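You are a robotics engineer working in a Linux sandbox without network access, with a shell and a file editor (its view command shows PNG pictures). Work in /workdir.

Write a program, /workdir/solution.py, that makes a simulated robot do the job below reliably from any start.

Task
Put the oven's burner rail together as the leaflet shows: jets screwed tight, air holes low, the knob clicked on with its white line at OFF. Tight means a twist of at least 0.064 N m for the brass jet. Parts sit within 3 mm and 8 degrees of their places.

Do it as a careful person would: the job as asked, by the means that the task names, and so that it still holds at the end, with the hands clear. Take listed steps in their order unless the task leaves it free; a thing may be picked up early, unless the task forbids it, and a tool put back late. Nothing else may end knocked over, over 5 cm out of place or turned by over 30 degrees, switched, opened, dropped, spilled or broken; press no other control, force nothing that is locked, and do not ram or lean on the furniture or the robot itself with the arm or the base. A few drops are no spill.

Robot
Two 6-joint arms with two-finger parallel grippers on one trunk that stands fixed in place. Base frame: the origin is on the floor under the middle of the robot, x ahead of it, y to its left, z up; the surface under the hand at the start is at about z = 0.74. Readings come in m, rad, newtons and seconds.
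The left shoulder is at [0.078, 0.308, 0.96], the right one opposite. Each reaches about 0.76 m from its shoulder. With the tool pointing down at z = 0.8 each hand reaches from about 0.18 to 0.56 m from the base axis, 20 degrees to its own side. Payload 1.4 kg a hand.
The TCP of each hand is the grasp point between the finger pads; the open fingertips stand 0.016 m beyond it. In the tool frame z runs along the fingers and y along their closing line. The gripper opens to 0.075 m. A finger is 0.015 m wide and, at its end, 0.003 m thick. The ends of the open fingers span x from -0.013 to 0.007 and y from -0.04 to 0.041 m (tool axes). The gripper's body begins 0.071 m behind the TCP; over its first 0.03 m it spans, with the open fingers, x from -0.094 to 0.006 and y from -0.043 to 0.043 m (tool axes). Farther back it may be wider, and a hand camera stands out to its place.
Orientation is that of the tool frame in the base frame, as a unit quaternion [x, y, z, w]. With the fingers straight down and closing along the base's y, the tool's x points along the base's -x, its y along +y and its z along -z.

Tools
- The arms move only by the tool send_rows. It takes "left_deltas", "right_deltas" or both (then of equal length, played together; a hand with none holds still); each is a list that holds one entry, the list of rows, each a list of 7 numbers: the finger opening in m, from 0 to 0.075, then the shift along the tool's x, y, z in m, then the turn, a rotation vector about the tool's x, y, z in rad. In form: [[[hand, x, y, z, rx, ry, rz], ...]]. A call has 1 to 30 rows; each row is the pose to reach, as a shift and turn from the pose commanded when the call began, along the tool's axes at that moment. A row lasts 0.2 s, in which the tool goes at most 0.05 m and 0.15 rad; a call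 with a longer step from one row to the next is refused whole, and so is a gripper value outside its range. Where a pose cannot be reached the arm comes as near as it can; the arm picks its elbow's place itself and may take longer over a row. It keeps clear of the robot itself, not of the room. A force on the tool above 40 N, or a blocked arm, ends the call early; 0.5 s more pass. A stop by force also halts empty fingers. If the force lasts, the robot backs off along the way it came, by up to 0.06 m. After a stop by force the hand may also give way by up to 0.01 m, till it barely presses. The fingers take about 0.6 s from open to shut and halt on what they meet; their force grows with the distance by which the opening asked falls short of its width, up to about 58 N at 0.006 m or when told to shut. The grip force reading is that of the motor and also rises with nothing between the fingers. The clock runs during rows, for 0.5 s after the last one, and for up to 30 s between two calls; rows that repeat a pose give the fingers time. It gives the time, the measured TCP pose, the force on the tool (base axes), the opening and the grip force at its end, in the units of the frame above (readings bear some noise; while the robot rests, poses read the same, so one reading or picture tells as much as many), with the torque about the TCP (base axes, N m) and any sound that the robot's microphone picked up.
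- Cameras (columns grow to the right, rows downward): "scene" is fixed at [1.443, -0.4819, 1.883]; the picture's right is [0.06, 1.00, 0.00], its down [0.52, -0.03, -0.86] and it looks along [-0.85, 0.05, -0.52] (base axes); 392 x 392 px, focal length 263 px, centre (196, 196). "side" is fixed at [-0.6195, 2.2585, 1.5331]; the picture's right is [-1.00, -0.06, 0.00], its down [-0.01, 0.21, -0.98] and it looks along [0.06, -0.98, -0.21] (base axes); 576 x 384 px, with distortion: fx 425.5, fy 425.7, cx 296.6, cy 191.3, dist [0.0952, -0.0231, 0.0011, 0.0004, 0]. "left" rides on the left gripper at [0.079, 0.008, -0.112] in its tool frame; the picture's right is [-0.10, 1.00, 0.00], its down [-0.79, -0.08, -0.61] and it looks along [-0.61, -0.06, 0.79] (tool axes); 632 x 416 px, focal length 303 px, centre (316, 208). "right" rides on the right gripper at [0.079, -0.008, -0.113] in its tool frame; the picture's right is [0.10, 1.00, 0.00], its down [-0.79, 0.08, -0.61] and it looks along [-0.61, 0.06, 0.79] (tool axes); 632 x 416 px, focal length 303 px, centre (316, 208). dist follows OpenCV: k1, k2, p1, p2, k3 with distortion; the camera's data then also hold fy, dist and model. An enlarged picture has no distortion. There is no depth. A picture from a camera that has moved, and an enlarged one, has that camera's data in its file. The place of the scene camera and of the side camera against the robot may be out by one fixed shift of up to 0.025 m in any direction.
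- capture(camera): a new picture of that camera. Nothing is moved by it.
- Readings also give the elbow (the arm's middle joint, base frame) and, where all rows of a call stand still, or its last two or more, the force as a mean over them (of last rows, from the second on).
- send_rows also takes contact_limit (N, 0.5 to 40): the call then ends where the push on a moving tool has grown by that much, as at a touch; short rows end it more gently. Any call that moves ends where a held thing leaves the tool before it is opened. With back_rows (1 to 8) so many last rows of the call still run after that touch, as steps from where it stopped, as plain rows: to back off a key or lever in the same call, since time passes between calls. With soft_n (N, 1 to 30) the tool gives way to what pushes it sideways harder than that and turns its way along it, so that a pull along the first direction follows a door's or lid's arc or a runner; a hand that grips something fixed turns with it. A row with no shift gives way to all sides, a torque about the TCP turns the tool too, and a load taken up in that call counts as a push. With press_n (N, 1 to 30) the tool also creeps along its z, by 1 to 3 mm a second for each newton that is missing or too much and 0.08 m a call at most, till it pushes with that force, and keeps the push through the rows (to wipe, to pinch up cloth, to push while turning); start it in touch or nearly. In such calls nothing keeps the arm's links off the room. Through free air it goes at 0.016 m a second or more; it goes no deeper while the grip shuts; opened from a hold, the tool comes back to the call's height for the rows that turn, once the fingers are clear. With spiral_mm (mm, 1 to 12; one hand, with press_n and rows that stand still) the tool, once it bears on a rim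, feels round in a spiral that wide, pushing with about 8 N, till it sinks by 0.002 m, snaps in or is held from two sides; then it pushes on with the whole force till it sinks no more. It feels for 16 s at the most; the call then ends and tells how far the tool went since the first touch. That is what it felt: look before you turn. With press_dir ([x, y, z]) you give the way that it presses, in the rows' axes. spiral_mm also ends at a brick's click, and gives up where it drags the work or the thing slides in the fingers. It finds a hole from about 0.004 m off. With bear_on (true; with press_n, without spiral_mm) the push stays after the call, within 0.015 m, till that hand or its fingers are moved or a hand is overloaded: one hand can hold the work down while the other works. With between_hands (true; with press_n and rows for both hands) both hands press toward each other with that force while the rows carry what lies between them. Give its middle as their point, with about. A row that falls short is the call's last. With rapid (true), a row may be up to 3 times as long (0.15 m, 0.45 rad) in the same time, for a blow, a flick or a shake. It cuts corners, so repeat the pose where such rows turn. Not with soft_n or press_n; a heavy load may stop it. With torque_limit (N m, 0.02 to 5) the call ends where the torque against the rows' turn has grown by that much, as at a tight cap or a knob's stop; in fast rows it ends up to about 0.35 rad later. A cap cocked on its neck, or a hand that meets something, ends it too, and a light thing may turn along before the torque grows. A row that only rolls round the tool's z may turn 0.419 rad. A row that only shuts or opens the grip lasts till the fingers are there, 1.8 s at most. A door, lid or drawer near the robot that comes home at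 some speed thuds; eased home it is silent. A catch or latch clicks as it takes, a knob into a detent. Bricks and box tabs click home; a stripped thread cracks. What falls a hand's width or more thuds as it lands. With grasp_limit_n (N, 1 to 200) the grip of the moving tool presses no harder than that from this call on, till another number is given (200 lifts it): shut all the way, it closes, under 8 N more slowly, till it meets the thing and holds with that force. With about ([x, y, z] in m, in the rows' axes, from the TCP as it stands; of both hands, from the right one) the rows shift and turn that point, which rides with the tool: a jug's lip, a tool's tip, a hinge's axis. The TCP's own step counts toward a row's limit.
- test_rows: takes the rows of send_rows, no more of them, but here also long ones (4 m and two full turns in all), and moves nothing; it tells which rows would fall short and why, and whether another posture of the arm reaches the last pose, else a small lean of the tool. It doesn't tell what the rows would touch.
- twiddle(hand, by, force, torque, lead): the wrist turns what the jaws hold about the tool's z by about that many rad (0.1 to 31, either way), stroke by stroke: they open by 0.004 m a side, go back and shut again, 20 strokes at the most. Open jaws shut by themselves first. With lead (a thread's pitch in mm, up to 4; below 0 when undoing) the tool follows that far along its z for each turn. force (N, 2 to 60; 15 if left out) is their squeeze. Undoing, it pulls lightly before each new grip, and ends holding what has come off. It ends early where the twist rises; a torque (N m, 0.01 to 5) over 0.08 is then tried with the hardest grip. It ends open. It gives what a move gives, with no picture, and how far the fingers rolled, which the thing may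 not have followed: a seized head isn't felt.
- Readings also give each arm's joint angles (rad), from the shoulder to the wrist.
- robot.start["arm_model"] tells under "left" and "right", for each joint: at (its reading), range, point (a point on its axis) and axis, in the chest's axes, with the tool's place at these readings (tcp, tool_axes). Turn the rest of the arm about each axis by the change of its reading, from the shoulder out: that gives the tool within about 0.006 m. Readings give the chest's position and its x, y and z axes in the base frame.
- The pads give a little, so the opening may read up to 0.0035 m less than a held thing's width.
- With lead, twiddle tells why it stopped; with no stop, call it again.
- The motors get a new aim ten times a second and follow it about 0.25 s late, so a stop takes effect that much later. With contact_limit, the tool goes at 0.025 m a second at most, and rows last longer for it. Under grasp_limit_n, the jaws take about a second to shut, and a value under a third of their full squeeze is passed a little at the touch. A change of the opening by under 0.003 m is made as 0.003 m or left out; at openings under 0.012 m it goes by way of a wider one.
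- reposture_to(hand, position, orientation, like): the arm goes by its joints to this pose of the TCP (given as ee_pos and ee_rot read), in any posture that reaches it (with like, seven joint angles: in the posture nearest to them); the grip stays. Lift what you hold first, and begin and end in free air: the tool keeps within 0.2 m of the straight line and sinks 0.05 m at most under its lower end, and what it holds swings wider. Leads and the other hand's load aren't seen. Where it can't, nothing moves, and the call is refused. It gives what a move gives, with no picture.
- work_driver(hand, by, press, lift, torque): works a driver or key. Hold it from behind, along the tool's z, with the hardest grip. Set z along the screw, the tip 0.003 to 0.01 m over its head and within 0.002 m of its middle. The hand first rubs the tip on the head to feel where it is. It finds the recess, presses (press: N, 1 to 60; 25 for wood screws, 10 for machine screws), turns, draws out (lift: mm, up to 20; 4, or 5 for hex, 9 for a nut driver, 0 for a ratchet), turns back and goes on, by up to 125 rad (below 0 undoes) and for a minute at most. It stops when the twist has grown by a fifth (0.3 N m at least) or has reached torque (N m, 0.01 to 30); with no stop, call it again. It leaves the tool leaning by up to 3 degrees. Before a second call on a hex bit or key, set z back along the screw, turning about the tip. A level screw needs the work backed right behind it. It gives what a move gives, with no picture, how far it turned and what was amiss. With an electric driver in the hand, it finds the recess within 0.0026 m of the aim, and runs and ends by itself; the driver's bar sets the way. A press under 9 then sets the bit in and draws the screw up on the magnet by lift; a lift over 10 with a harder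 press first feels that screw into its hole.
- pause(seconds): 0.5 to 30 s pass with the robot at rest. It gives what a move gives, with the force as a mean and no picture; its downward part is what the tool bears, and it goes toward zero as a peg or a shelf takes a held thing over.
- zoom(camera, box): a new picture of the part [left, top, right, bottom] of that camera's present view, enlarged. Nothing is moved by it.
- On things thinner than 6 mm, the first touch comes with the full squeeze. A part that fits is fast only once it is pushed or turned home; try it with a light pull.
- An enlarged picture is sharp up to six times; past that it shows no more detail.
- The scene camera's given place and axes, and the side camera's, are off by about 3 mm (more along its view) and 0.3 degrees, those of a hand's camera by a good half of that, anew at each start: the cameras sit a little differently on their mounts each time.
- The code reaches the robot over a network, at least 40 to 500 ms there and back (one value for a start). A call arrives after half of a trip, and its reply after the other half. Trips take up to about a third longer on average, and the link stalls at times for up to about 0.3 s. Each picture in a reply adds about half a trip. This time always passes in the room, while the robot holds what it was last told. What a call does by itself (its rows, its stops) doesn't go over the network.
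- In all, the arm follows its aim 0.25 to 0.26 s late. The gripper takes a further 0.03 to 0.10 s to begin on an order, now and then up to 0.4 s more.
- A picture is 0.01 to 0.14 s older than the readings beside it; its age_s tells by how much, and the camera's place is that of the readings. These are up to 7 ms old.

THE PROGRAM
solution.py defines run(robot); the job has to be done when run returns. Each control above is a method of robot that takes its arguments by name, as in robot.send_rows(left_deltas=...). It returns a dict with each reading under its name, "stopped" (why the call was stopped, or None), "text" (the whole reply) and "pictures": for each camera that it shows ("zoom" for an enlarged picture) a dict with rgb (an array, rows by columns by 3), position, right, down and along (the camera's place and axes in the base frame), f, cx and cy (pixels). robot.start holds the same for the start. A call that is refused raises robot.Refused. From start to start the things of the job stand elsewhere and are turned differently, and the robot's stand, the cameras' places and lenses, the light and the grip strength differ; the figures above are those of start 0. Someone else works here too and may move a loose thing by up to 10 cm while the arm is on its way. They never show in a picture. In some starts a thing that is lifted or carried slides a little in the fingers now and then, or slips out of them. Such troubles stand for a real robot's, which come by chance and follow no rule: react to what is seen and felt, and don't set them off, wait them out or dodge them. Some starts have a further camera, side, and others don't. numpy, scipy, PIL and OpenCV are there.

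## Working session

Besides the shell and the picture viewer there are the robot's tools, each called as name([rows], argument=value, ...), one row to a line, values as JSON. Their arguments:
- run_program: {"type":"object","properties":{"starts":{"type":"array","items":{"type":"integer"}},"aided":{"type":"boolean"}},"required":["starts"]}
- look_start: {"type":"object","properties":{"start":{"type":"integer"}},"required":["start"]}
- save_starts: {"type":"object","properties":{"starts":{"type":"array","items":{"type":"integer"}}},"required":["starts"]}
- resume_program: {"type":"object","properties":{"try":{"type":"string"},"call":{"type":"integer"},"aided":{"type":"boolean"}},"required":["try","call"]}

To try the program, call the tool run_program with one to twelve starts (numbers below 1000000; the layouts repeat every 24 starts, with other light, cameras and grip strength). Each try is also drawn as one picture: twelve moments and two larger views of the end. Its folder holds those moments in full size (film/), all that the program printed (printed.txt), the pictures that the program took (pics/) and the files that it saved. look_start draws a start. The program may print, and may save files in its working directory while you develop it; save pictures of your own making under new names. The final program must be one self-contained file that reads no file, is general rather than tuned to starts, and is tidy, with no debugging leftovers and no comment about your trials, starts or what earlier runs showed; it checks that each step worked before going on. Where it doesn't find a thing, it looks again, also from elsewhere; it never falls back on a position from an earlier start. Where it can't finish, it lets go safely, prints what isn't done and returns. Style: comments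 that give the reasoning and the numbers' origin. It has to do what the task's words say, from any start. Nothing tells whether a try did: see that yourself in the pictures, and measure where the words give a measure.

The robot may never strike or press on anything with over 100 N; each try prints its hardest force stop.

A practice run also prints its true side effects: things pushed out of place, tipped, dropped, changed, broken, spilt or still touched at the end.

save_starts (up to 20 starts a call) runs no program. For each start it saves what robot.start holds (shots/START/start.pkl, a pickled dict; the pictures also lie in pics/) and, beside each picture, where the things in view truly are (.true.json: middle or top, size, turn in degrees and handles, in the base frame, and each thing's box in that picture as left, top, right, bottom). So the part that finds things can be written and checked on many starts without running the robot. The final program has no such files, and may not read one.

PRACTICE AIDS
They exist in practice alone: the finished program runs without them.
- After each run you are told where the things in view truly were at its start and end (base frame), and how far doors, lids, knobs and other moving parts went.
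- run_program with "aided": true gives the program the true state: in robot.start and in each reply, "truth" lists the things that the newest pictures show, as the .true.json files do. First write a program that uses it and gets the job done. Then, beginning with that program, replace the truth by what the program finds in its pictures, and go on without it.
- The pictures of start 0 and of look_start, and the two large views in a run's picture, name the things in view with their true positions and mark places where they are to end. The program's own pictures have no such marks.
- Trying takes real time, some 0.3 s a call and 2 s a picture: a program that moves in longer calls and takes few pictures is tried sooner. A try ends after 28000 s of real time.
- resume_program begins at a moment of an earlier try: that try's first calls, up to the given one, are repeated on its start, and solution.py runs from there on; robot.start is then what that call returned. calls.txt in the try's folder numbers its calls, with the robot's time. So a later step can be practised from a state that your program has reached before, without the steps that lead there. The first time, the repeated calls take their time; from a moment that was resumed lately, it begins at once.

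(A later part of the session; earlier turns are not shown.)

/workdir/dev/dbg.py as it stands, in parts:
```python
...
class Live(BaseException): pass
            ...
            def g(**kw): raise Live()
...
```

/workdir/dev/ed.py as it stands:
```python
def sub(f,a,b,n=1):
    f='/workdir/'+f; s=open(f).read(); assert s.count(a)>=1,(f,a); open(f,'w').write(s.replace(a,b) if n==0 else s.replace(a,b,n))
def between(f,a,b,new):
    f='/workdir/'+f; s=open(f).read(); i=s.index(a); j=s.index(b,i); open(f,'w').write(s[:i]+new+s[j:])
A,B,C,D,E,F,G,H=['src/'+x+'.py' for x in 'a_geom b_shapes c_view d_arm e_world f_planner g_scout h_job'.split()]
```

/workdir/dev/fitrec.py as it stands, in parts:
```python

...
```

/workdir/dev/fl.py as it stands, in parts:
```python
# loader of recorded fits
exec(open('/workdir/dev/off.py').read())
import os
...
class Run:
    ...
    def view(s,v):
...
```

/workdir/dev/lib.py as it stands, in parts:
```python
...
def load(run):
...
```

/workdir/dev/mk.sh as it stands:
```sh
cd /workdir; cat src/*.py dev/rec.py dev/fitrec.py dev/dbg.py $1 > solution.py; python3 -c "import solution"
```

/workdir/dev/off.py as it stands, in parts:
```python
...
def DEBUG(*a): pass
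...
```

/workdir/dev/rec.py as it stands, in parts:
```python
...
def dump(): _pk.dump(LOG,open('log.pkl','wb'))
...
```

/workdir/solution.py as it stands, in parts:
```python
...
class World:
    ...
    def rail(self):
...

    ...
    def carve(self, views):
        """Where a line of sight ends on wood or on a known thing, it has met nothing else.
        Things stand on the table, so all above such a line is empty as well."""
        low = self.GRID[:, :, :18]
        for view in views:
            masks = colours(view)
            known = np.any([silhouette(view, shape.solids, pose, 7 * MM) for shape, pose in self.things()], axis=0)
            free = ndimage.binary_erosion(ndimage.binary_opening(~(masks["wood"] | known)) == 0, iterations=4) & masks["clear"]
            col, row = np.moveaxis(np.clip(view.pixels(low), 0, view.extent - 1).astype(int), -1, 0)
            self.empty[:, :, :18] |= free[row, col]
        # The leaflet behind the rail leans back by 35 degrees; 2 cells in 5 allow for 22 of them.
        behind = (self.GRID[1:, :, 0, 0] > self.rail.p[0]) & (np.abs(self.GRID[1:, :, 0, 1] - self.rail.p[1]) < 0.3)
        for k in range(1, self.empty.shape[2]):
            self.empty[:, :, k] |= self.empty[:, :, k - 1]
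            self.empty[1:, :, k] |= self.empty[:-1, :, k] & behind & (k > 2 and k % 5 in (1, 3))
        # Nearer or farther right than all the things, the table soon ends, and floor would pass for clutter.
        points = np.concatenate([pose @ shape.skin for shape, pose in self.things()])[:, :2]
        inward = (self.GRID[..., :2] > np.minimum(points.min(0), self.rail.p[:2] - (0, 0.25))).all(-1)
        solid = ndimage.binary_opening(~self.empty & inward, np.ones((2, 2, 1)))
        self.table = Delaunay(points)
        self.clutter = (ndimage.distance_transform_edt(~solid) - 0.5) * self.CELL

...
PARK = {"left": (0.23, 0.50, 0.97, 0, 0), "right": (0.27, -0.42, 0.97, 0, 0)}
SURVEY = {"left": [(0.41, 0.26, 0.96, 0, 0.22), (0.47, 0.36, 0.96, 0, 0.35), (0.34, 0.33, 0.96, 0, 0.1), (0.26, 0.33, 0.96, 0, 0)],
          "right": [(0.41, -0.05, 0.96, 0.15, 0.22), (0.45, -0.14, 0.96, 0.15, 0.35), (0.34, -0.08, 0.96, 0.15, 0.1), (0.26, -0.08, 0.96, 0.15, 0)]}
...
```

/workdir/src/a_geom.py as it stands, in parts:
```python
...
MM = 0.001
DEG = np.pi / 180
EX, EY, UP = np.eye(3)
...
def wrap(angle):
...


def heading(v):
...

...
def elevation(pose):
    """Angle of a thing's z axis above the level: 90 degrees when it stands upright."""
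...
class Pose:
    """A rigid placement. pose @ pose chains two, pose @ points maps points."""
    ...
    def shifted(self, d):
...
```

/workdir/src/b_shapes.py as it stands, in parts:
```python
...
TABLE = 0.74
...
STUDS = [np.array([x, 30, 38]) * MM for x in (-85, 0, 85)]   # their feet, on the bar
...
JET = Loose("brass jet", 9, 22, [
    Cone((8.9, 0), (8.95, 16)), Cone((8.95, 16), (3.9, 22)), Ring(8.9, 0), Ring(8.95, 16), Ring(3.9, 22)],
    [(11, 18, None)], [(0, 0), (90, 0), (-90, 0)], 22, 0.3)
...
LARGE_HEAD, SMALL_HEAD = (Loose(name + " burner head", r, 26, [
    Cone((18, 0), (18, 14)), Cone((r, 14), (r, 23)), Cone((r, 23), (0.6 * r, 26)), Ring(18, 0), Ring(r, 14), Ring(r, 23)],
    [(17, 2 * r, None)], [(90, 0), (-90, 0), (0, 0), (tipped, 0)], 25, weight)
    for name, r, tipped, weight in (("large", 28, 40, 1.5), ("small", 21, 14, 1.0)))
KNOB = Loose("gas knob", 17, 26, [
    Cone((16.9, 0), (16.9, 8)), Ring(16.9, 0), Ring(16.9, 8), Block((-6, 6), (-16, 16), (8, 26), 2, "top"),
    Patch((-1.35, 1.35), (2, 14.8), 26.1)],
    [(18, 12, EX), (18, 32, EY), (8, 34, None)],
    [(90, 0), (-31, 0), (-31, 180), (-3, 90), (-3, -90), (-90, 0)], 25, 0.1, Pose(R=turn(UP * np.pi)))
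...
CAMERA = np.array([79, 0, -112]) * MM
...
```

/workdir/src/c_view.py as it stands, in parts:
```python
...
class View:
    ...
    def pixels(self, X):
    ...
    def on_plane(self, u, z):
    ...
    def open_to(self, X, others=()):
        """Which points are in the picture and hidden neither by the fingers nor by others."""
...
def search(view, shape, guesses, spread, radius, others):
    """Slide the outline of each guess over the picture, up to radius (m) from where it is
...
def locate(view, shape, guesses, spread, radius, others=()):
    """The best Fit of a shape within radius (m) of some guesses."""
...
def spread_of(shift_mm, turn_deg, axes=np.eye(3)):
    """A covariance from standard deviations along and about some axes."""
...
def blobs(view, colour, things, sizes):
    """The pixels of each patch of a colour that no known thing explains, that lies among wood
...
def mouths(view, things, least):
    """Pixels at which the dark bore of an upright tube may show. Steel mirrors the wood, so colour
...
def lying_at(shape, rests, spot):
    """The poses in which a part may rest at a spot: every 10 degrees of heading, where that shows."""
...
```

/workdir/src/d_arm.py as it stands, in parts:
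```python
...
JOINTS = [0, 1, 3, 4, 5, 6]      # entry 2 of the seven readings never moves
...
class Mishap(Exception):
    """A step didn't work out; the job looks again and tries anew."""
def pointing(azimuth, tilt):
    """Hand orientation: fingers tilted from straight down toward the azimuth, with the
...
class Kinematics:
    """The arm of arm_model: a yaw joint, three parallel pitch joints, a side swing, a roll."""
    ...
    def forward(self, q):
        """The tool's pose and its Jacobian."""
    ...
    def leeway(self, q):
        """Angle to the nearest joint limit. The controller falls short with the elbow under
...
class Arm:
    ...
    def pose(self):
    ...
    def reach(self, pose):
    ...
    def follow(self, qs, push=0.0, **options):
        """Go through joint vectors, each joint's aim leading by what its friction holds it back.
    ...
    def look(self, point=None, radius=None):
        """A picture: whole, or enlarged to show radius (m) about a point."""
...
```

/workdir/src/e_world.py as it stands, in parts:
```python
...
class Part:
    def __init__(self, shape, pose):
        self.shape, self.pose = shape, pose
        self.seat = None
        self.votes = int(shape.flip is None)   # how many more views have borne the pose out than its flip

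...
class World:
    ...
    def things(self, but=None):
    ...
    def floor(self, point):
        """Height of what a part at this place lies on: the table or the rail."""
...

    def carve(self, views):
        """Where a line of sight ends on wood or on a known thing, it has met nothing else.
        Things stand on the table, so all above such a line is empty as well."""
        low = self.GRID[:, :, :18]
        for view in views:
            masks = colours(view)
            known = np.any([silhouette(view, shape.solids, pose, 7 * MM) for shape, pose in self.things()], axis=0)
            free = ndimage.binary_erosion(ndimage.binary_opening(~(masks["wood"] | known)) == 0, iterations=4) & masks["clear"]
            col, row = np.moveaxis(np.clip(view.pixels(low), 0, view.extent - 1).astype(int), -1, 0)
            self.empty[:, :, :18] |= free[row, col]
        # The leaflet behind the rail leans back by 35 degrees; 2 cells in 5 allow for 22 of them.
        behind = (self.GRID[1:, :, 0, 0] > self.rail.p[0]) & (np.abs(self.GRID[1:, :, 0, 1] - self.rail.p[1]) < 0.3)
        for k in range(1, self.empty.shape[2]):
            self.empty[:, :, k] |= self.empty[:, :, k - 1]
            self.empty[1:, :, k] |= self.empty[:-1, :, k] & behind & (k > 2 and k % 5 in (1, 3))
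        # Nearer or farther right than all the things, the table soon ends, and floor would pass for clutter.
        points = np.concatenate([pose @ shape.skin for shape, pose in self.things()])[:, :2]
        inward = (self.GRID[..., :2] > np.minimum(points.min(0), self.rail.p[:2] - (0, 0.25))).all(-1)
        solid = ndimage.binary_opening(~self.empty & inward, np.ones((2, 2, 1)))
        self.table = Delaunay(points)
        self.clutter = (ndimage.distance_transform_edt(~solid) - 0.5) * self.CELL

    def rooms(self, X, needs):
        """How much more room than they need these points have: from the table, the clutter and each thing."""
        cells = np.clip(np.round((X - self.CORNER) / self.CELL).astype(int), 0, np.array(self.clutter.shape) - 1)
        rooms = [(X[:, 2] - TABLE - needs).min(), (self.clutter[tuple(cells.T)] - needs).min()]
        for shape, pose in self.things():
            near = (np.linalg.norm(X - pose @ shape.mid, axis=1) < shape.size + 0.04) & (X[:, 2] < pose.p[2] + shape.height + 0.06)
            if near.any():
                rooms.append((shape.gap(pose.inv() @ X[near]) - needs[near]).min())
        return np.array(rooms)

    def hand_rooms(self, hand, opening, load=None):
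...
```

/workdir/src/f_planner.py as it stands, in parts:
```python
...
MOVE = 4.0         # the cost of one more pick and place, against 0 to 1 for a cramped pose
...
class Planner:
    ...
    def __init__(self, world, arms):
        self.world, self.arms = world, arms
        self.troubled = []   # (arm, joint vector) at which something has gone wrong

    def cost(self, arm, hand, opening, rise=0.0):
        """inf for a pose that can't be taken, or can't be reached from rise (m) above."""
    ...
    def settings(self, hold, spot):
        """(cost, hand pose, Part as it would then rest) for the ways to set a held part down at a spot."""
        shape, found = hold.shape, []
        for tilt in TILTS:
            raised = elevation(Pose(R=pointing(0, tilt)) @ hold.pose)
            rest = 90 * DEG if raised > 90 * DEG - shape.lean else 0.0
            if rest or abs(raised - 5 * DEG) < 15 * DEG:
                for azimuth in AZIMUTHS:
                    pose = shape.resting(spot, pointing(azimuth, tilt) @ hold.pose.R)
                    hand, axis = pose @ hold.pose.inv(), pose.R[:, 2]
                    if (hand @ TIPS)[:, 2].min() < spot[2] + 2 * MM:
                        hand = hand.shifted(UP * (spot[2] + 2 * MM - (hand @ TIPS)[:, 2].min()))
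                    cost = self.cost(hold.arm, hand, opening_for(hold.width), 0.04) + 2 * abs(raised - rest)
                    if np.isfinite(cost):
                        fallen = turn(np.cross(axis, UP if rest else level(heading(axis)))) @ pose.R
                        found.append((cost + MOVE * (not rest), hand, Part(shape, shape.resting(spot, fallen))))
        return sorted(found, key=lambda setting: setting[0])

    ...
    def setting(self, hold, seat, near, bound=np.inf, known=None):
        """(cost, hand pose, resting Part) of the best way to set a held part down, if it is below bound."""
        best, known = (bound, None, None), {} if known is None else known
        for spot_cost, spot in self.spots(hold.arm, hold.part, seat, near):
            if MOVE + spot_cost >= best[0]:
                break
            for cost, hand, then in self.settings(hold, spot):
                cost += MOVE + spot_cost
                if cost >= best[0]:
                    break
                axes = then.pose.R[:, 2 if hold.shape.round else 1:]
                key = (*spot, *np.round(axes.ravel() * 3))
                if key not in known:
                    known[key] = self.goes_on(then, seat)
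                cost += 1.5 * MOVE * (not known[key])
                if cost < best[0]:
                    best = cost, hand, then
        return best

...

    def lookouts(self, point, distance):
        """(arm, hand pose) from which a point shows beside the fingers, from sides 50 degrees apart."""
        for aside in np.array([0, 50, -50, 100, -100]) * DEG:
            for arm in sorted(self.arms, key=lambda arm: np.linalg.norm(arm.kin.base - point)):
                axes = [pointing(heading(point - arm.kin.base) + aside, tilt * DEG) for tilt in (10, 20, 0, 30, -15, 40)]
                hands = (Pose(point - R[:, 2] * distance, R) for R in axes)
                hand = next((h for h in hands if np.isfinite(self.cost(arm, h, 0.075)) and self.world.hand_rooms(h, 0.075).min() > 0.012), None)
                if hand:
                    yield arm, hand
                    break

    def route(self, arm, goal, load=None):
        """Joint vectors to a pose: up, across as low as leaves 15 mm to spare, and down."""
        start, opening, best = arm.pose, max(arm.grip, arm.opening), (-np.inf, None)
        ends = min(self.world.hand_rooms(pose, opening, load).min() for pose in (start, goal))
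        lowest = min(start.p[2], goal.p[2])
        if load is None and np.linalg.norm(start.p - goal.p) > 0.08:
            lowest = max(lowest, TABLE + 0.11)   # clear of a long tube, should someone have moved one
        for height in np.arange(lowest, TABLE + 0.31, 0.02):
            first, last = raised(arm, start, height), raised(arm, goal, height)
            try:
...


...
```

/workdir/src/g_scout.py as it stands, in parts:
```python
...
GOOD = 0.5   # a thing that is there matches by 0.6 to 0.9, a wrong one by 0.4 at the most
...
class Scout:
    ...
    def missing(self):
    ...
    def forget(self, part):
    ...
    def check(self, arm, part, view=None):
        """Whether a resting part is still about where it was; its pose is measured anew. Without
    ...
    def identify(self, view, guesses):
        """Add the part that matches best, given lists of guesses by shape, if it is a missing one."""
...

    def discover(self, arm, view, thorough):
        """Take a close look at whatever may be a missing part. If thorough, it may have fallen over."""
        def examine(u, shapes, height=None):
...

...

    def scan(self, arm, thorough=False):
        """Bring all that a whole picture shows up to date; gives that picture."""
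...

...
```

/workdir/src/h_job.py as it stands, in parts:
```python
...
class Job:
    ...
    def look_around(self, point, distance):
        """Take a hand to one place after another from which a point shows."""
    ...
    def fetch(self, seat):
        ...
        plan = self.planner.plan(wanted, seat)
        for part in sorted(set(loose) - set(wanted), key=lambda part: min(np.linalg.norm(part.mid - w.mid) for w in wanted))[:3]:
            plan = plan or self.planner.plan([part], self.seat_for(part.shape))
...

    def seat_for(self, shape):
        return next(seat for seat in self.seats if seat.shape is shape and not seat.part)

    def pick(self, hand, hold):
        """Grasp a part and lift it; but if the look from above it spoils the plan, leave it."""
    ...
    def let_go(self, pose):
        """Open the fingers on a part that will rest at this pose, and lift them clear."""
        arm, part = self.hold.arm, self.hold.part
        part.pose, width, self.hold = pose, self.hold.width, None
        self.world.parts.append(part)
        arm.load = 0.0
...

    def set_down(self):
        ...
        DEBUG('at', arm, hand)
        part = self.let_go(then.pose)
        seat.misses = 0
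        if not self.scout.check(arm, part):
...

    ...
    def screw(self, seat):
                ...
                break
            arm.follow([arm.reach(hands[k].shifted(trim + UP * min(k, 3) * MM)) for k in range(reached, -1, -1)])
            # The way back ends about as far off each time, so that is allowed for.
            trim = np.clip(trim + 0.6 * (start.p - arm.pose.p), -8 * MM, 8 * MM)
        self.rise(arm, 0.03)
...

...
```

```bash
cd /workdir; export OMP_NUM_THREADS=1; python3 - <<'EOF'
exec(open('/workdir/dev/ed.py').read())
between(E,"        # The leaflet behind","        # Nearer",'''        # Only the leaflet behind the rail stands higher than that. It leans back by 35 degrees; 2 cells in 5 allow for 22.
        behind = (self.GRID[:, :, 0, 0] > self.rail.p[0]) & (np.abs(self.GRID[:, :, 0, 1] - self.rail.p[1]) < 0.3)
        self.empty[:, :, 17] |= ~behind
        for k in range(1, self.empty.shape[2]):
            self.empty[:, :, k] |= self.empty[:, :, k - 1]
            self.empty[1:, :, k] |= self.empty[:-1, :, k] & behind[1:] & (k > 2 and k % 5 in (1, 3))
''')
sub(H,"(0.26, 0.33, 0.96, 0, 0)],",'(0.26, 0.3, 0.96, 0, 0), PARK["left"]],')
EOF
cat > /tmp/x.py <<'EOF'
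import pickle
o=pickle.load(open('/tmp/ob.pkl','rb')); print(type(o),len(o)); print(str(o[0])[:400])
o=pickle.load(open('/workdir/runs/030_start62/res.pkl','rb')); print(type(o),len(o)); print(str(o[0])[:600])
EOF
python3 /tmp/x.py; tail -32 runs/030_start62/solution.py | cut -c1-200; grep -l -E 'mishap.*(short|reach)' runs/03*/dbg.txt runs/029*/dbg.txt; cat dev/layouts.py | head -5; python3 dev/layouts.py | cut -c1-170
```

```text
<class 'tuple'> 2
[[-0.85029067  0.59266608  1.8966357  ...  0.38032782  0.55292645
   0.79459338]
 [-0.84086161  0.54179947  1.88467213 ...  0.37248931  0.53876333
   0.8122695 ]
 [ 0.29656215  0.23146539  2.21807967 ...  0.31797057  0.2132755
   0.82242385]
 ...
 [ 0.90737815  0.49858985  1.81218719 ...  0.35861105 -0.08632973
   0.85838776]
 [ 1.25678016  0.29366135  1.91212772 ...  0.25489342  0.05558027
   0.9
<class 'list'> 900
('left', array([[-0.75914302,  0.10095554,  1.78098786,  1.25226261,  1.57085792,
        -0.65810122],
       [-0.76228604,  0.11791107,  1.78497571,  1.22852523,  1.56371585,
        -0.56720243],
       [-0.76542907,  0.13486661,  1.78896357,  1.20478784,  1.55657377,
        -0.47630365],
       [-0.76857209,  0.15182214,  1.79295143,  1.18105046,  1.54943169,
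        -0.38540486],
       [-0.77171511,  0.16877768,  1.79693928,  1.15731307,  1.54228961,
        -0.29450608],
       [-0.77485813,  0.18573322,  1.80092714,  1.13357569,  1.53514754,
        -0.2036073 ],
       [-0.77800116, 
class Live(BaseException): pass
def upto(robot):
    """replays the job as far as the log goes and hands it over"""
    job=Job(robot); real=robot._r
    class Trap:
        def __getattr__(s,n):
            def g(**kw): raise Live()
            return g
    robot._r=Trap()
    try: job.run()
    except Live: pass
    robot._r=real; OUT.clear(); return job
import re
def main(robot):
    job=Job(robot); rng=np.random.default_rng(1); res=[]
    for arm in job.arms: job.park(arm)
    for arm in job.arms:
        n=0
        while n<450:
            p=np.array([rng.uniform(0.15,0.6),rng.uniform(-0.35,0.6),rng.uniform(0.76,1.0)])
            if n%2: p[0]=rng.uniform(0.15,0.35)
            q=arm.kin.inverse(Pose(p,pointing(rng.uniform(-np.pi,np.pi),rng.uniform(-45,58)*DEG)))
            if arm.kin.leeway(q)<0.04: continue
            n+=1
            qs=np.linspace(arm.q,q,31)[1:]
            rows=[]
            for x in qs:
                s=arm.aim.inv()@arm.kin.forward(x)[0]; rows.append([0.075,*s.p.tolist(),*turn_vector(s.R).tolist()])
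            try: r=robot.test_rows(**{arm.side+'_deltas':[rows]})
            except robot.Refused as e: r={'text':'REF '+str(e)}
            res.append((arm.side,qs,r['text']))
    _pk.dump(res,open('res.pkl','wb'))
runs/031_start57/dbg.txt
runs/029_start50/dbg.txt
runs/029_start62/dbg.txt
import json,glob,pickle,sys
for s in range(24):
    th={}
    for f in glob.glob(f'shots/{s}/pics/*.true.json'):
        for t in json.load(open(f))['things']:
0 L [0.2879, 0.4268] R [0.3486, -0.1868] ['scene', 'right', 'left', 'side']
     brje(0.334,0.005,y71) brje(0.369,0.113,y5) brje(0.387,0.069,y-63) bura(0.495,0.022,y-95) labuhe(0.424,-0.285,y118) labuhe(0.506,-0.181,y-34) lomitu(0.334,0.275,y107)
1 L [0.3292, 0.2206] R [0.3176, -0.0947] ['scene', 'right', 'left', 'side']
     brje(0.339,0.146,y172) brje(0.391,0.174,y-94) brje(0.391,0.312,y-109) bura(0.536,0.100,y-88) gakn(0.391,0.106,y-103) labuhe(0.362,-0.050,y6) labuhe(0.502,-0.123,y69)
2 L [0.2852, 0.2761] R [0.268, -0.0351] ['scene', 'right', 'left', 'side']
     brje(0.291,0.287,y46) brje(0.292,0.342,y-95) brje(0.357,0.393,y46) bura(0.517,0.227,y94) gakn(0.342,0.173,y-155) labuhe(0.290,0.089,y145) labuhe(0.358,-0.028,y-64) l
3 L [0.2869, 0.1701] R [0.3082, -0.1254] ['scene', 'right', 'left', 'side']
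     brje(0.274,0.169,y150) brje(0.292,0.223,y-121) brje(0.309,0.058,y127) bura(0.490,0.123,y-91) gakn(0.381,0.071,y-152) labuhe(0.273,-0.064,y-46) labuhe(0.335,-0.164,y-
4 L [0.3222, 0.2283] R [0.2677, -0.0295] ['scene', 'right', 'left', 'side']
     brje(0.360,0.237,y-67) brje(0.444,0.305,y-96) brje(0.453,0.208,y3) bura(0.553,0.229,y-92) gakn(0.374,0.130,y-98) labuhe(0.460,-0.073,y-77) labuhe(0.596,0.022,y64) lo
5 L [0.297, 0.1518] R [0.3135, -0.1066] ['scene', 'right', 'left', 'side']
     brje(0.234,0.171,y-97) brje(0.300,0.211,y-157) brje(0.353,0.066,y78) bura(0.472,0.124,y-88) gakn(0.226,-0.093,y-75) labuhe(0.310,-0.149,y152) labuhe(0.490,-0.087,y90
6 L [0.2652, 0.4569] R [0.3116, -0.1321] ['scene', 'right', 'left', 'side']
     brje(0.351,-0.005,y-97) brje(0.378,0.040,y-166) brje(0.433,-0.027,y-152) bura(0.553,0.085,y-91) gakn(0.329,-0.149,y129) labuhe(0.380,0.235,y-130) labuhe(0.454,-0.129
7 L [0.3047, 0.2523] R [0.2689, -0.0242] ['scene', 'right', 'left', 'side']
     brje(0.443,0.402,y-122) brje(0.490,0.498,y-119) brje(0.503,0.180,y-59) bura(0.625,0.267,y-91) gakn(0.385,0.099,y-92) labuhe(0.473,0.097,y18) labuhe(0.594,-0.018,y87)
8 L [0.2401, 0.4865] R [0.3131, -0.1101] ['scene', 'right', 'left', 'side']
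     brje(0.254,0.230,y-132) brje(0.377,0.207,y109) brje(0.379,0.304,y94) bura(0.501,0.158,y-97) gakn(0.384,-0.033,y-59) labuhe(0.333,0.137,y121) labuhe(0.498,-0.091,y-14
9 L [0.2877, 0.4217] R [0.3124, -0.2411] ['scene', 'right', 'left', 'side']
     brje(0.297,-0.018,y-121) brje(0.297,0.210,y66) brje(0.314,0.121,y124) bura(0.465,0.111,y-67) gakn(0.367,-0.091,y6) labuhe(0.296,-0.139,y109) labuhe(0.433,-0.230,y-16
10 L [0.345, 0.1897] R [0.2658, -0.0659] ['scene', 'right', 'left', 'side']
     brje(0.419,0.144,y-92) brje(0.422,0.266,y-119) brje(0.424,0.218,y-157) bura(0.530,0.130,y-90) gakn(0.392,0.069,y165) labuhe(0.356,-0.100,y54) labuhe(0.424,-0.202,y-1
11 L [0.2993, 0.2603] R [0.3203, -0.09] ['scene', 'right', 'left', 'side']
     brje(0.278,0.146,y-69) brje(0.285,0.301,y137) brje(0.292,0.411,y71) bura(0.429,0.154,y-88) gakn(0.308,0.094,y-80) labuhe(0.258,0.023,y173) labuhe(0.416,-0.074,y-104)
12 L [0.2791, 0.1855] R [0.2667, -0.0594] ['scene', 'right', 'left', 'side']
     brje(0.303,0.330,y110) brje(0.346,0.208,y-151) brje(0.347,0.095,y89) bura(0.491,0.230,y-94) gakn(0.273,0.117,y12) labuhe(0.311,-0.008,y-93) labuhe(0.509,-0.154,y4) l
13 L [0.3489, 0.186] R [0.3195, -0.0906] ['scene', 'right', 'left', 'side']
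     brje(0.325,0.209,y58) brje(0.406,0.328,y-1) brje(0.420,0.238,y-169) bura(0.561,0.132,y-85) gakn(0.353,0.141,y-176) labuhe(0.414,-0.053,y-10) labuhe(0.498,-0.112,y1) 
14 L [0.2789, 0.1826] R [0.2695, -0.0322] ['scene', 'right', 'left', 'side']
     brje(0.302,0.242,y-7) brje(0.347,0.393,y-2) brje(0.349,0.226,y-136) bura(0.450,0.215,y-91) gakn(0.247,0.137,y-61) labuhe(0.279,-0.063,y-166) labuhe(0.484,-0.061,y62)
15 L [0.2751, 0.4407] R [0.2774, -0.1852] ['scene', 'right', 'left', 'side']
     brje(0.424,0.073,y89) brje(0.448,-0.006,y-151) brje(0.506,0.261,y56) bura(0.562,0.027,y-84) gakn(0.342,-0.108,y-37) labuhe(0.351,-0.003,y-143) labuhe(0.431,-0.128,y-
16 L [0.2295, 0.5016] R [0.2679, -0.0511] ['scene', 'right', 'left', 'side']
     brje(0.406,0.246,y179) brje(0.440,0.459,y66) brje(0.471,0.214,y18) bura(0.598,0.145,y-91) gakn(0.427,0.066,y-156) labuhe(0.423,-0.071,y120) labuhe(0.633,-0.064,y96) 
17 L [0.3095, 0.2483] R [0.2868, -0.4206] ['scene', 'right', 'left', 'side']
     brje(0.415,0.216,y-130) brje(0.472,0.229,y9) brje(0.489,0.024,y-120,t0) bura(0.609,0.179,y-98) gakn(0.490,0.142,y174) labuhe(0.453,-0.046,y-54) labuhe(0.598,-0.075,y
18 L [0.3106, 0.1146] R [0.3189, -0.231] ['scene', 'right', 'left', 'side']
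     brje(0.276,0.047,y-39) brje(0.290,0.170,y-40) brje(0.383,-0.034,y-59) bura(0.501,0.023,y-96) gakn(0.308,-0.024,y66) labuhe(0.302,-0.200,y-172) labuhe(0.369,0.088,y10
19 L [0.1835, 0.5264] R [0.2682, -0.0257] ['scene', 'right', 'left', 'side']
     brje(0.340,0.251,y126) brje(0.383,0.197,y175) brje(0.426,0.279,y52) bura(0.540,0.251,y-82) gakn(0.349,0.152,y83) labuhe(0.330,0.333,y162) labuhe(0.580,-0.025,y113) l
20 L [0.3622, 0.2961] R [0.2698, -0.025] ['scene', 'right', 'left', 'side']
     brje(0.409,0.361,y-82) brje(0.428,0.218,y78) brje(0.475,0.374,y-120) bura(0.544,0.191,y-100) gakn(0.402,0.164,y159) labuhe(0.383,0.078,y-161) labuhe(0.463,-0.026,y-1
21 L [0.2989, 0.1459] R [0.3066, -0.1255] ['scene', 'right', 'left', 'side']
     brje(0.366,0.159,y-154) brje(0.401,0.081,y-39) brje(0.502,0.256,y92) bura(0.507,0.074,y95) gakn(0.292,-0.023,y47) labuhe(0.308,0.062,y140) labuhe(0.369,-0.081,y116) 
22 L [0.2856, 0.1713] R [0.253, -0.0948] ['scene', 'right', 'left', 'side']
     brje(0.350,0.136,y169) brje(0.399,0.176,y100) brje(0.446,0.162,y20) bura(0.549,0.167,y-87) gakn(0.418,0.077,y-172) labuhe(0.422,-0.021,y158) labuhe(0.571,-0.085,y50)
23 L [0.3513, 0.2272] R [0.2669, -0.0577] ['scene', 'right', 'left', 'side']
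     brje(0.304,0.240,y-20) brje(0.338,0.330,y-139) brje(0.349,0.282,y150) bura(0.488,0.224,y-73) gakn(0.304,0.105,y-3) labuhe(0.296,0.019,y-82) labuhe(0.521,-0.021,y7) l
```

```bash
cd /workdir; export OMP_NUM_THREADS=1; cat > /tmp/x.py <<'EOF'
exec(open('/workdir/dev/off.py').read())
import re
res=pickle.load(open('/workdir/runs/030_start62/res.pkl','rb'))
st=pickle.load(open('/workdir/shots/14/start.pkl','rb'))
K={s:Kinematics(st,s) for s in('left','right')}
c=collections.Counter(re.sub(r'[\d.]+','N',t)[:170] for _,_,t in res)
for k,v in c.most_common(7): print(v,k)
print(next(t for _,_,t in res if 'body' in t)[:500])
X,y=pickle.load(open('/tmp/ob.pkl','rb')); print(X.shape,np.bincount(np.asarray(y,int)),X[0]*100)
EOF
python3 /tmp/x.py; grep -h -B3 -E 'mishap.*(short|reach)' runs/031_start57/dbg.txt | cut -c1-150 | head -12
```

```text
809 every row is in reach
9 right hand would fall short: row N, N, N (row N: the arm would meet the robot's body; short by N m and N rad; no clear posture reaches the last pose from here)
9 right hand would fall short: row N, N, N, N, N (row N: the arm would meet the robot's body; short by N m and N rad; no clear posture reaches the last pose from here)
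8 left hand would fall short: row N (row N: the arm would meet the robot's body; short by N m and N rad; no clear posture reaches the last pose from here; it does with the 
8 right hand would fall short: row N (row N: the arm would meet the robot's body; short by N m and N rad; no clear posture reaches the last pose from here; it does with the
6 left hand would fall short: row N, N (row N: the arm would meet the robot's body; short by N m and N rad; no clear posture reaches the last pose from here)
6 left hand would fall short: row N, N, N, N (row N: the arm would meet the robot's body; short by N m and N rad; no clear posture reaches the last pose from here)
left hand would fall short: row 29, 30 (row 29: the arm would meet the robot's body; short by 0.007 m and 0.017 rad; no clear posture reaches the last pose from here)
146 403s check brje 0.68 n119 [302.2,118.4,750.5] el0 (True,) true[310.0,123.0,749.0] y-121 t90
146 403s vote brje 1
146 403s plan right brje [296.2,121.9,761.3] az-30 t45 w18
149 445s mishap the arm fell short
150 446s plan right brje [296.9,121.5,761.8] az-30 t40 w18
152 479s mishap the arm fell short
--
155 513s check labuhe 0.61 n46 [288.4,-145.0,756.4] el89 (False,) true[296.0,-139.0,753.0] y109 t0
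155 513s check brje 0.78 n33 [290.4,-23.5,749.6] el-0 (False,) true[297.0,-18.0,749.0] y-121 t90
155 513s check brje 0.66 n45 [303.7,119.2,748.2] el-0 (False,) true[310.0,123.0,749.0] y-121 t90
157 516s mishap the arm fell shortTraceback (most recent call last):
  File "/tmp/x.py", line 9, in <module>
    X,y=pickle.load(open('/tmp/ob.pkl','rb')); print(X.shape,np.bincount(np.asarray(y,int)),X[0]*100)
                                                             ~~~~~~~~~~~^^^^^^^^^^^^^^^^^^^
ValueError: object too deep for desired array
```

```bash
cd /workdir; export OMP_NUM_THREADS=1; cat > /tmp/x.py <<'EOF'
exec(open('/workdir/dev/off.py').read())
import re
from scipy.optimize import differential_evolution
res=pickle.load(open('/workdir/runs/030_start62/res.pkl','rb'))
st=pickle.load(open('/workdir/runs/030_start62/log.pkl','rb'))[0][2]
K={s:Kinematics(st,s) for s in('left','right')}
bad=[];good=[]
for s,qs,t in res:
    if 'every row' in t: good.append((s,qs[-1])); continue
    if 'body' not in t: continue
    rows=[int(x) for x in re.search(r'short: row ([\d, ]+)',t).group(1).replace(' ','').strip(',').split(',')]
    bad+=[(s,qs[r-1]) for r in rows[:2] if K[s].leeway(qs[r-1])>0.04]
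    if rows[0]>3: good.append((s,qs[rows[0]-3]))
print(len(bad),len(good))
def feat(s,q):
    P=K[s].forward(q)[0]; m=np.array([1,1 if s=='left' else -1,1])
    return np.array([P@K[s].wrist*m,P@CAMERA*m,P@np.array([-0.094,0,-0.09])*m,P.p*m])
B_=np.array([feat(*b) for b in bad]); G_=np.array([feat(*g) for g in good])
print('wrist',K['left'].wrist*1e3)
for b,f in list(zip(bad,B_))[::6]: print(b[0][0],np.round(b[1],1),*[np.round(x*1e3).astype(int) for x in f])
pickle.dump((B_,G_,np.array([b[1] for b in bad]),np.array([g[1] for g in good])),open('/tmp/ob2.pkl','wb'))
EOF
python3 /tmp/x.py
```

```text
51 895
wrist [ -44.1   -0.  -166.3]
l [0.8 0.5 1.9 1.2 1.2 0.6] [299  68 973] [166  87 989] [302  66 882] [176  82 853]
l [ 0.8  0.2  2.4  0.6  1.5 -1.4] [233 105 967] [311 197 909] [199  65 892] [258 135 799]
l [0.2 0.1 2.4 0.9 1.5 0.1] [271 262 992] [139 265 968] [302 259 907] [190 261 841]
r [0.4 0.2 2.5 0.5 1.  1.3] [264 207 947] [185 101 973] [265 202 856] [189  98 836]
r [ 0.6 -0.6  2.4  1.1  1.6  0.1] [ 176  221 1109] [  86  268 1022] [ 238  189 1051] [182 219 937]
r [ 0.3 -0.7  2.4  1.4  1.7 -1.7] [ 164  273 1111] [ 216  389 1068] [ 149  233 1030] [191 326 949]
r [0.9 0.5 2.1 0.6 1.3 1.2] [259  54 942] [133  12 926] [284  61 854] [174  24 796]
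r [ 1.1  0.1  2.1  0.7  1.3 -0.8] [ 198   36 1041] [230 132 951] [176 -31 983] [195  27 869]
r [0.7 0.4 2.1 1.1 1.5 0.1] [272 103 974] [162 181 975] [283  94 884] [182 163 841]
```

```bash
cd /workdir; export OMP_NUM_THREADS=1; cat > /tmp/x.py <<'EOF'
exec(open('/workdir/dev/off.py').read())
B_,G_,qb,qg=pickle.load(open('/tmp/ob2.pkl','rb'))
m=B_[:,3,0]>0.205; print(m.sum())
for q,f in zip(qb[m],B_[m]): print(np.round(q,1),*[np.round(x*1e3).astype(int) for x in f])
X,Y=pickle.load(open('/tmp/ob.pkl','rb')); print(X.shape,Y.shape)
st=pickle.load(open('/workdir/runs/031_start57/log.pkl','rb'))
K=Kinematics(st[0][2],'right'); C=[l for l in st if l[0] not in('note','start')]
for k in (147,148,149,151,152,156,157):
    l=C[k-1]
    if l[0]=='send_rows':
        q=np.array(l[2]['right_joint angles'])[JOINTS]; P=K.forward(q)[0]; print(k,np.round(q,2),'%.2f'%K.leeway(q),P@K.wrist*1e3,P@CAMERA*1e3,P.p*1e3,l[2]['right_elbow'],[x for x in l[2]['text'].split('\n') if 'reach' in x][:1])
EOF
python3 /tmp/x.py | cut -c1-330
```

```text
5
[ 0.8  0.2  2.4  0.6  1.5 -1.4] [233 105 967] [311 197 909] [199  65 892] [258 135 799]
[0.8 0.4 2.2 0.3 1.9 0.9] [281  83 942] [184  72 850] [353  93 887] [295  88 771]
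[0.8 0.4 2.3 0.3 1.9 0.9] [267  73 937] [172  60 843] [340  82 883] [284  75 765]
[1.2 1.1 0.9 1.1 2.2 1.3] [ 251 -171  966] [ 184 -172  849] [ 335 -155  935] [ 313 -149  807]
[1.2 1.1 0.9 1.  2.2 1.3] [ 225 -186  956] [ 162 -190  837] [ 310 -171  927] [ 291 -169  798]
(1709, 18) (91, 18)
147 [-0.4  0.   1.8  1.3  1.6 -0.5] 0.28 [ 318.8 -418.1 1144.2] [ 197.9 -425.5 1085.8] [ 280.7 -427.1  976.6] [0.0861, -0.3122, 1.2241] []
148 [1.2 1.1 0.6 1.5 2.3 1.8] 0.04 [ 216.   177.6 1008.6] [174.2 205.  883.8] [294.1 143.4 859.3] [0.1409, -0.053, 1.0711] ["right hand out of reach, approached as far as the arm can: row 25 (row 25: the arm would meet the robot's body; short by 0.016 m and 0.017 rad)"]
151 [1.2 1.1 0.8 1.3 2.3 1.8] 0.19 [224.8 164.8 996. ] [177.6 195.5 873.9] [295.9 134.  842.4] [0.143, -0.066, 1.0919] ["right hand out of reach, approached as far as the arm can: row 5 (row 5: the arm would meet the robot's body; short by 0.01 m and 0.0 rad)"]
156 [1.2 1.  0.9 1.2 2.2 1.7] 0.20 [241.4 161.4 992.3] [185.8 200.3 876.2] [301.7 141.6 832.4] [0.15, -0.0709, 1.0951] ["right hand out of reach, approached as far as the arm can: row 3 (row 3: the arm would meet the robot's body; short by 0.011 m and 0.0 rad)"]
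```

```bash
cd /workdir; export OMP_NUM_THREADS=1; cat > /tmp/x.py <<'EOF'
exec(open('/workdir/dev/off.py').read())
B_,G_,qb,qg=pickle.load(open('/tmp/ob2.pkl','rb'))
X,Y=pickle.load(open('/tmp/ob.pkl','rb'))
g=np.r_[qg[G_[:,3,0]>0.205],X[:,:6]]; b=np.r_[qb[B_[:,3,0]>0.205],Y[:,:6]]
for name,f in(('q0+.6q1',lambda q:q[:,0]+.6*q[:,1]),('old',lambda q:q[:,:3]@(1,.6,.65))):
    print(name)
    e=np.arange(1.4,2.7,0.1); print(np.round(e*10)); print(np.histogram(f(g),e)[0]); print(np.histogram(f(b),e)[0])
m=(g[:,0]+.6*g[:,1]>1.65); print(np.round(g[m][:25,:3]*100).astype(int).tolist())
m=(b[:,:3]@(1,.6,.65)<2.55)&(b[:,2]<2.55); print(np.round(b[m][:40,:3]*100).astype(int).tolist())
EOF
python3 /tmp/x.py | cut -c1-800
```

```text
q0+.6q1
[14. 15. 16. 17. 18. 19. 20. 21. 22. 23. 24. 25. 26. 27.]
[114  85  65  43  26   7   1   2   0   0   0   0   0]
[12  5 12  8  5  7  0  0  0  0  0  0  0]
old
[14. 15. 16. 17. 18. 19. 20. 21. 22. 23. 24. 25. 26. 27.]
[ 66  91 100 118 151 154 172 176 174 162 147 126  62]
[ 3  0  0  2  3  0  1  1  2  2  8 19 24]
[[132, 141, 48], [119, 90, 102], [115, 106, 95], [120, 91, 146], [115, 126, 78], [96, 118, 85], [126, 87, 153], [97, 125, 96], [105, 115, 104], [130, 85, 109], [140, 78, 98], [119, 85, 132], [122, 75, 134], [125, 84, 113], [148, 58, 138], [122, 80, 104], [115, 119, 106], [125, 97, 104], [107, 121, 54], [116, 94, 108], [99, 112, 119], [109, 129, 72], [126, 93, 154], [113, 101, 75], [125, 80, 112]]
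[[85, 23, 235], [78, 41, 224], [83, 42, 225], [119, 108, 91], [124, 112, 88], [77, 55, 188], [-48, 32, 238], [-147, -31, 214], [133, 96, 96], [129, 113, 89], [85, 23, 235], [-31, 34, 236], [-76, 38, 203], [-60, -36, 254], [18, 6, 244], [14, 18, 253], [78, 41, 224], [40, 21, 248], [72, 30, 231], [66, 61, 189], [56, -60, 239], [5, 28, 244], [-108, -20, 242], [119, 108, 91], [26, -68, 241], [26, 51, 226], [-44, 2, 236], [89, 49, 210], [108, 55, 174], [85, 45, 208], [20, 20, 237], [109, 13, 213], [79, 1, 237], [8, -37, 245], [70, 39, 208], [87, 11, 230]]
```

```bash
cd /workdir; export OMP_NUM_THREADS=1; python3 - <<'EOF'
exec(open('/workdir/dev/ed.py').read())
# planner loops
sub(F,"        self.troubled = []   # (arm, joint vector) at which something has gone wrong\n",
"""        self.troubled = []   # (arm, joint vector) at which something has gone wrong
        self.rested = []     # Parts as they rested before they were only set down again
""")
sub(F,"found.append((cost + MOVE * (not rest), hand,","found.append((cost + 1.5 * MOVE * (not rest), hand,")
sub(F,'''        """(cost, hand pose, Part as it would then rest) for the ways to set a held part down at a spot."""''',
'''        """(cost, hand pose, Part as it would then rest) for the ways to set a held part down at a spot.
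        One that lies takes a move more to stand up, and half the time another."""''')
sub(F,"                cost += 1.5 * MOVE * (not known[key])\n","""                # To put a part back as it has rested before would lead round in circles.
                repeats = sum(part.shape is then.shape and np.linalg.norm(part.mid - then.mid) < 0.04
                              and part.pose.R[:, 2] @ then.pose.R[:, 2] > 0.8 for part in (*self.rested, hold.part))
                cost += MOVE * (repeats + (not known[key]))
""")
sub(H,"        part = self.let_go(then.pose)\n","        self.planner.rested.append(Part(hold.shape, hold.part.pose))\n        part = self.let_go(then.pose)\n")
# lookouts
between(F,"    def lookouts","    def route",'''    def lookouts(self, point, distance):
        """(arm, hand pose) from which a point shows beside the fingers, each from another side."""
        used = []
        for arm in sorted(self.arms, key=lambda arm: np.linalg.norm(arm.kin.base - point)):
            for azimuth in heading(point - arm.kin.base) + np.array([0, 50, -50, 100, -100, 30, -30]) * DEG:
                axes = (pointing(azimuth, tilt * DEG) for tilt in (10, 20, 0, 30, -15, 40))
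                hands = (Pose(point - R[:, 2] * distance, R) for R in axes)
                clear = (h for h in hands if np.isfinite(self.cost(arm, h, 0.075)) and self.world.hand_rooms(h, 0.075).min() > 0.012)
                if all(abs(wrap(azimuth - other)) > 25 * DEG for other in used) and (hand := next(clear, None)):
                    used.append(azimuth)
                    yield arm, hand

''')
sub(E,"        self.seat = None\n","        self.seat, self.circled = None, False   # circled: looked at from all sides, as it rests now\n")
between(H,"        for part in sorted(set(loose)","    def seat_for",'''        apart = {part: min(np.linalg.norm(part.mid - other.mid) for other in wanted) for part in loose if part not in wanted}
        for part in sorted(apart, key=apart.get):
            if plan is None and apart[part] < 0.12:
                plan = self.planner.plan([part], self.seat_for(part.shape))
        if plan is None:
            for part in wanted:   # perhaps it isn't lying as it seemed to
                self.scout.forget(part)
            raise Mishap(f"no hand can get at the {seat.shape.name}")
        DEBUG('plan', plan[1], plan[0])
        part = plan[1].part
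        if part.votes or part.circled or part.shape is KNOB and elevation(part.pose) < 75 * DEG:
            return self.pick(*plan)
        # Which way round it is decides how to take it. If no side tells, a look in the fingers or at another spot will.
        part.circled = True
        for arm in itertools.islice(self.look_around(part.mid, 0.1), 4):
            if not self.scout.check(arm, part):
                return self.scout.forget(part)
            if part.votes:
                return

''')
sub(H,"        part.pose, width, self.hold = pose, self.hold.width, None\n","        part.pose, part.circled, width, self.hold = pose, False, self.hold.width, None\n")
# way back
between(H,"            arm.follow([arm.reach(hands[k].shifted(trim","            trim = np.clip",'''            # The way back is a little higher. It ends about as far off each time, so that is allowed for.
            arm.follow([arm.reach(hands[k].shifted(trim * (1 - k / (reached + 1)) + UP * min(1.5 * k, 5) * MM))
                        for k in range(reached, -1, -1)])
''')
# fallen parts
sub(E,"    def carve(self",'''    def landing(self, view, u, height):
        """Where a part rests if a pixel shows the point that lies this high (m) in it."""
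        for z in TABLE + np.array([38, 28, 9, 0]) * MM:   # bar, valve, plate, table
            spot = view.on_plane(u, z + height)
            if self.floor(spot) > z - 2 * MM:
                return np.r_[spot[:2], self.floor(spot)]

    def clutter_at(self, X):
        cells = np.clip(np.round((X - self.CORNER) / self.CELL).astype(int), 0, np.array(self.clutter.shape) - 1)
        return self.clutter[tuple(cells.T)]

    def carve(self''')
between(E,"        cells = np.clip(np.round((X - self.CORNER) / self.CELL).astype(int), 0, np.array(self.clutter.shape) - 1)\n        rooms","        for shape, pose in self.things():\n            near","        rooms = [(X[:, 2] - TABLE - needs).min(), (self.clutter_at(X) - needs).min()]\n")
between(G,"    def discover","    def scan",'''    def examine(self, arm, view, u, shapes, height, fallen):
        """Take a close look at what a pixel shows, if that may be a missing part of one of these shapes."""
        guesses = []
        for shape in shapes:
            spot = self.world.landing(view, u, height or shape.height)
            guesses += [(shape, lying_at(shape, [rest], spot)) for rest in (shape.rests if fallen or shape is JET else shape.rests[:1])]
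        # What lies within the clutter is out of reach, or else only pictured on the leaflet.
        if set(shapes) & set(self.missing()) and self.world.clutter_at(spot + UP * 0.02) > 0:
            self.identify(arm.look(guesses[0][1][0] @ shapes[0].mid, shapes[0].size + 0.025), guesses)

    def discover(self, arm, view, thorough):
        """Look for the missing parts in a whole picture. If thorough, they may have fallen over."""
        for u in mouths(view, self.world.things(), 0.8 if thorough else 0.9):
            self.examine(arm, view, u, TUBES, None, False)
        for colour, shapes, least in (("red", [KNOB], 18), ("brass", [SMALL_HEAD, JET], 10), ("grey", [LARGE_HEAD], 40)):
            for u in blobs(view, colour, self.world.things(), (least * MM, 85 * MM)):
                self.examine(arm, view, u.mean(0), shapes, 0.015, thorough)
        # What colour doesn't show, a tube on its side or brass on the yellow bar, is sought by its outline alone.
        for shape in self.missing() if thorough else []:
            last = self.trail.get(shape)
            spots = [] if last is None else [np.r_[last[:2] + 0.07 * np.array(way), TABLE] for way in ((0, 0), (1, 1), (1, -1), (-1, 1), (-1, -1))]
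            for spot in [*spots, *self.world.rail @ STUDS]:
                if shape in self.missing() and view.open_to(spot[None]).all():
                    found = locate(view, shape, lying_at(shape, shape.rests[:2], spot), spread_of(np.array([50, 50, 8]), 4), 0.05, self.world.things())
                    if found.match > 0.7 * GOOD:
                        mid = found.pose @ shape.mid
                        self.examine(arm, view, view.pixels(mid), [shape], mid[2] - (found.pose @ shape.skin)[:, 2].min(), True)

''')
EOF
sh dev/mk.sh; grep -n "plan\|mishap" runs/031_start59/dbg.txt | sed -n 1,14p | cut -c1-120; grep -c . runs/031_start59/dbg.txt
```

```text
33:29 37s plan left brje [295.0,416.1,759.8] az71 t-38 w18
47:45 94s plan left brje [379.4,359.4,761.7] az15 t-0 w18
98:117 294s plan left brje [287.6,296.4,760.0] az-44 t-10 w18
112:131 335s plan left brje [381.4,353.7,761.1] az-15 t10 w18
127:146 379s plan left brje [376.9,363.5,761.2] az-15 t35 w18
142:162 429s plan left brje [383.0,363.2,764.4] az15 t10 w18
176:198 507s mishap the middle jet doesn't sit right
180:202 513s plan left brje [276.9,144.4,760.5] az-70 t10 w18
195:216 554s plan left brje [384.6,367.1,759.7] az30 t-32 w18
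210:231 597s plan left brje [379.7,362.0,762.1] az15 t-0 w18
243:266 672s mishap the middle jet doesn't sit right
247:270 678s plan left lomitu [529.6,179.8,804.7] az-15 t20 w25
260:284 712s plan left brje [537.2,181.8,759.8] az-75 t45 w18
266:288 723s replan [0. 0. 0.] [0. 0. 0.]
375
```

```bash
cd /workdir; ls; ls runs | tail -20; wc src/*.py; cat dev/mk.sh
```

```text
dev
pics
runs
shots
solution.py
src
start0
027_start62
028_start50
028_start55
028_start57
028_start59
028_start62
028_start65
029_start50
029_start55
029_start57
029_start59
029_start62
029_start65
030_start62
031_start50
031_start55
031_start57
031_start59
031_start62
031_start65
  219  1148  8111 src/a_geom.py
   87   831  5019 src/b_shapes.py
  284  2133 15436 src/c_view.py
  303  1975 15693 src/d_arm.py
  107   685  5420 src/e_world.py
  255  1875 14199 src/f_planner.py
  183  1385 10942 src/g_scout.py
  392  2300 20193 src/h_job.py
 1830 12332 95013 total
cd /workdir; cat src/*.py dev/rec.py dev/fitrec.py dev/dbg.py $1 > solution.py; python3 -c "import solution"
```

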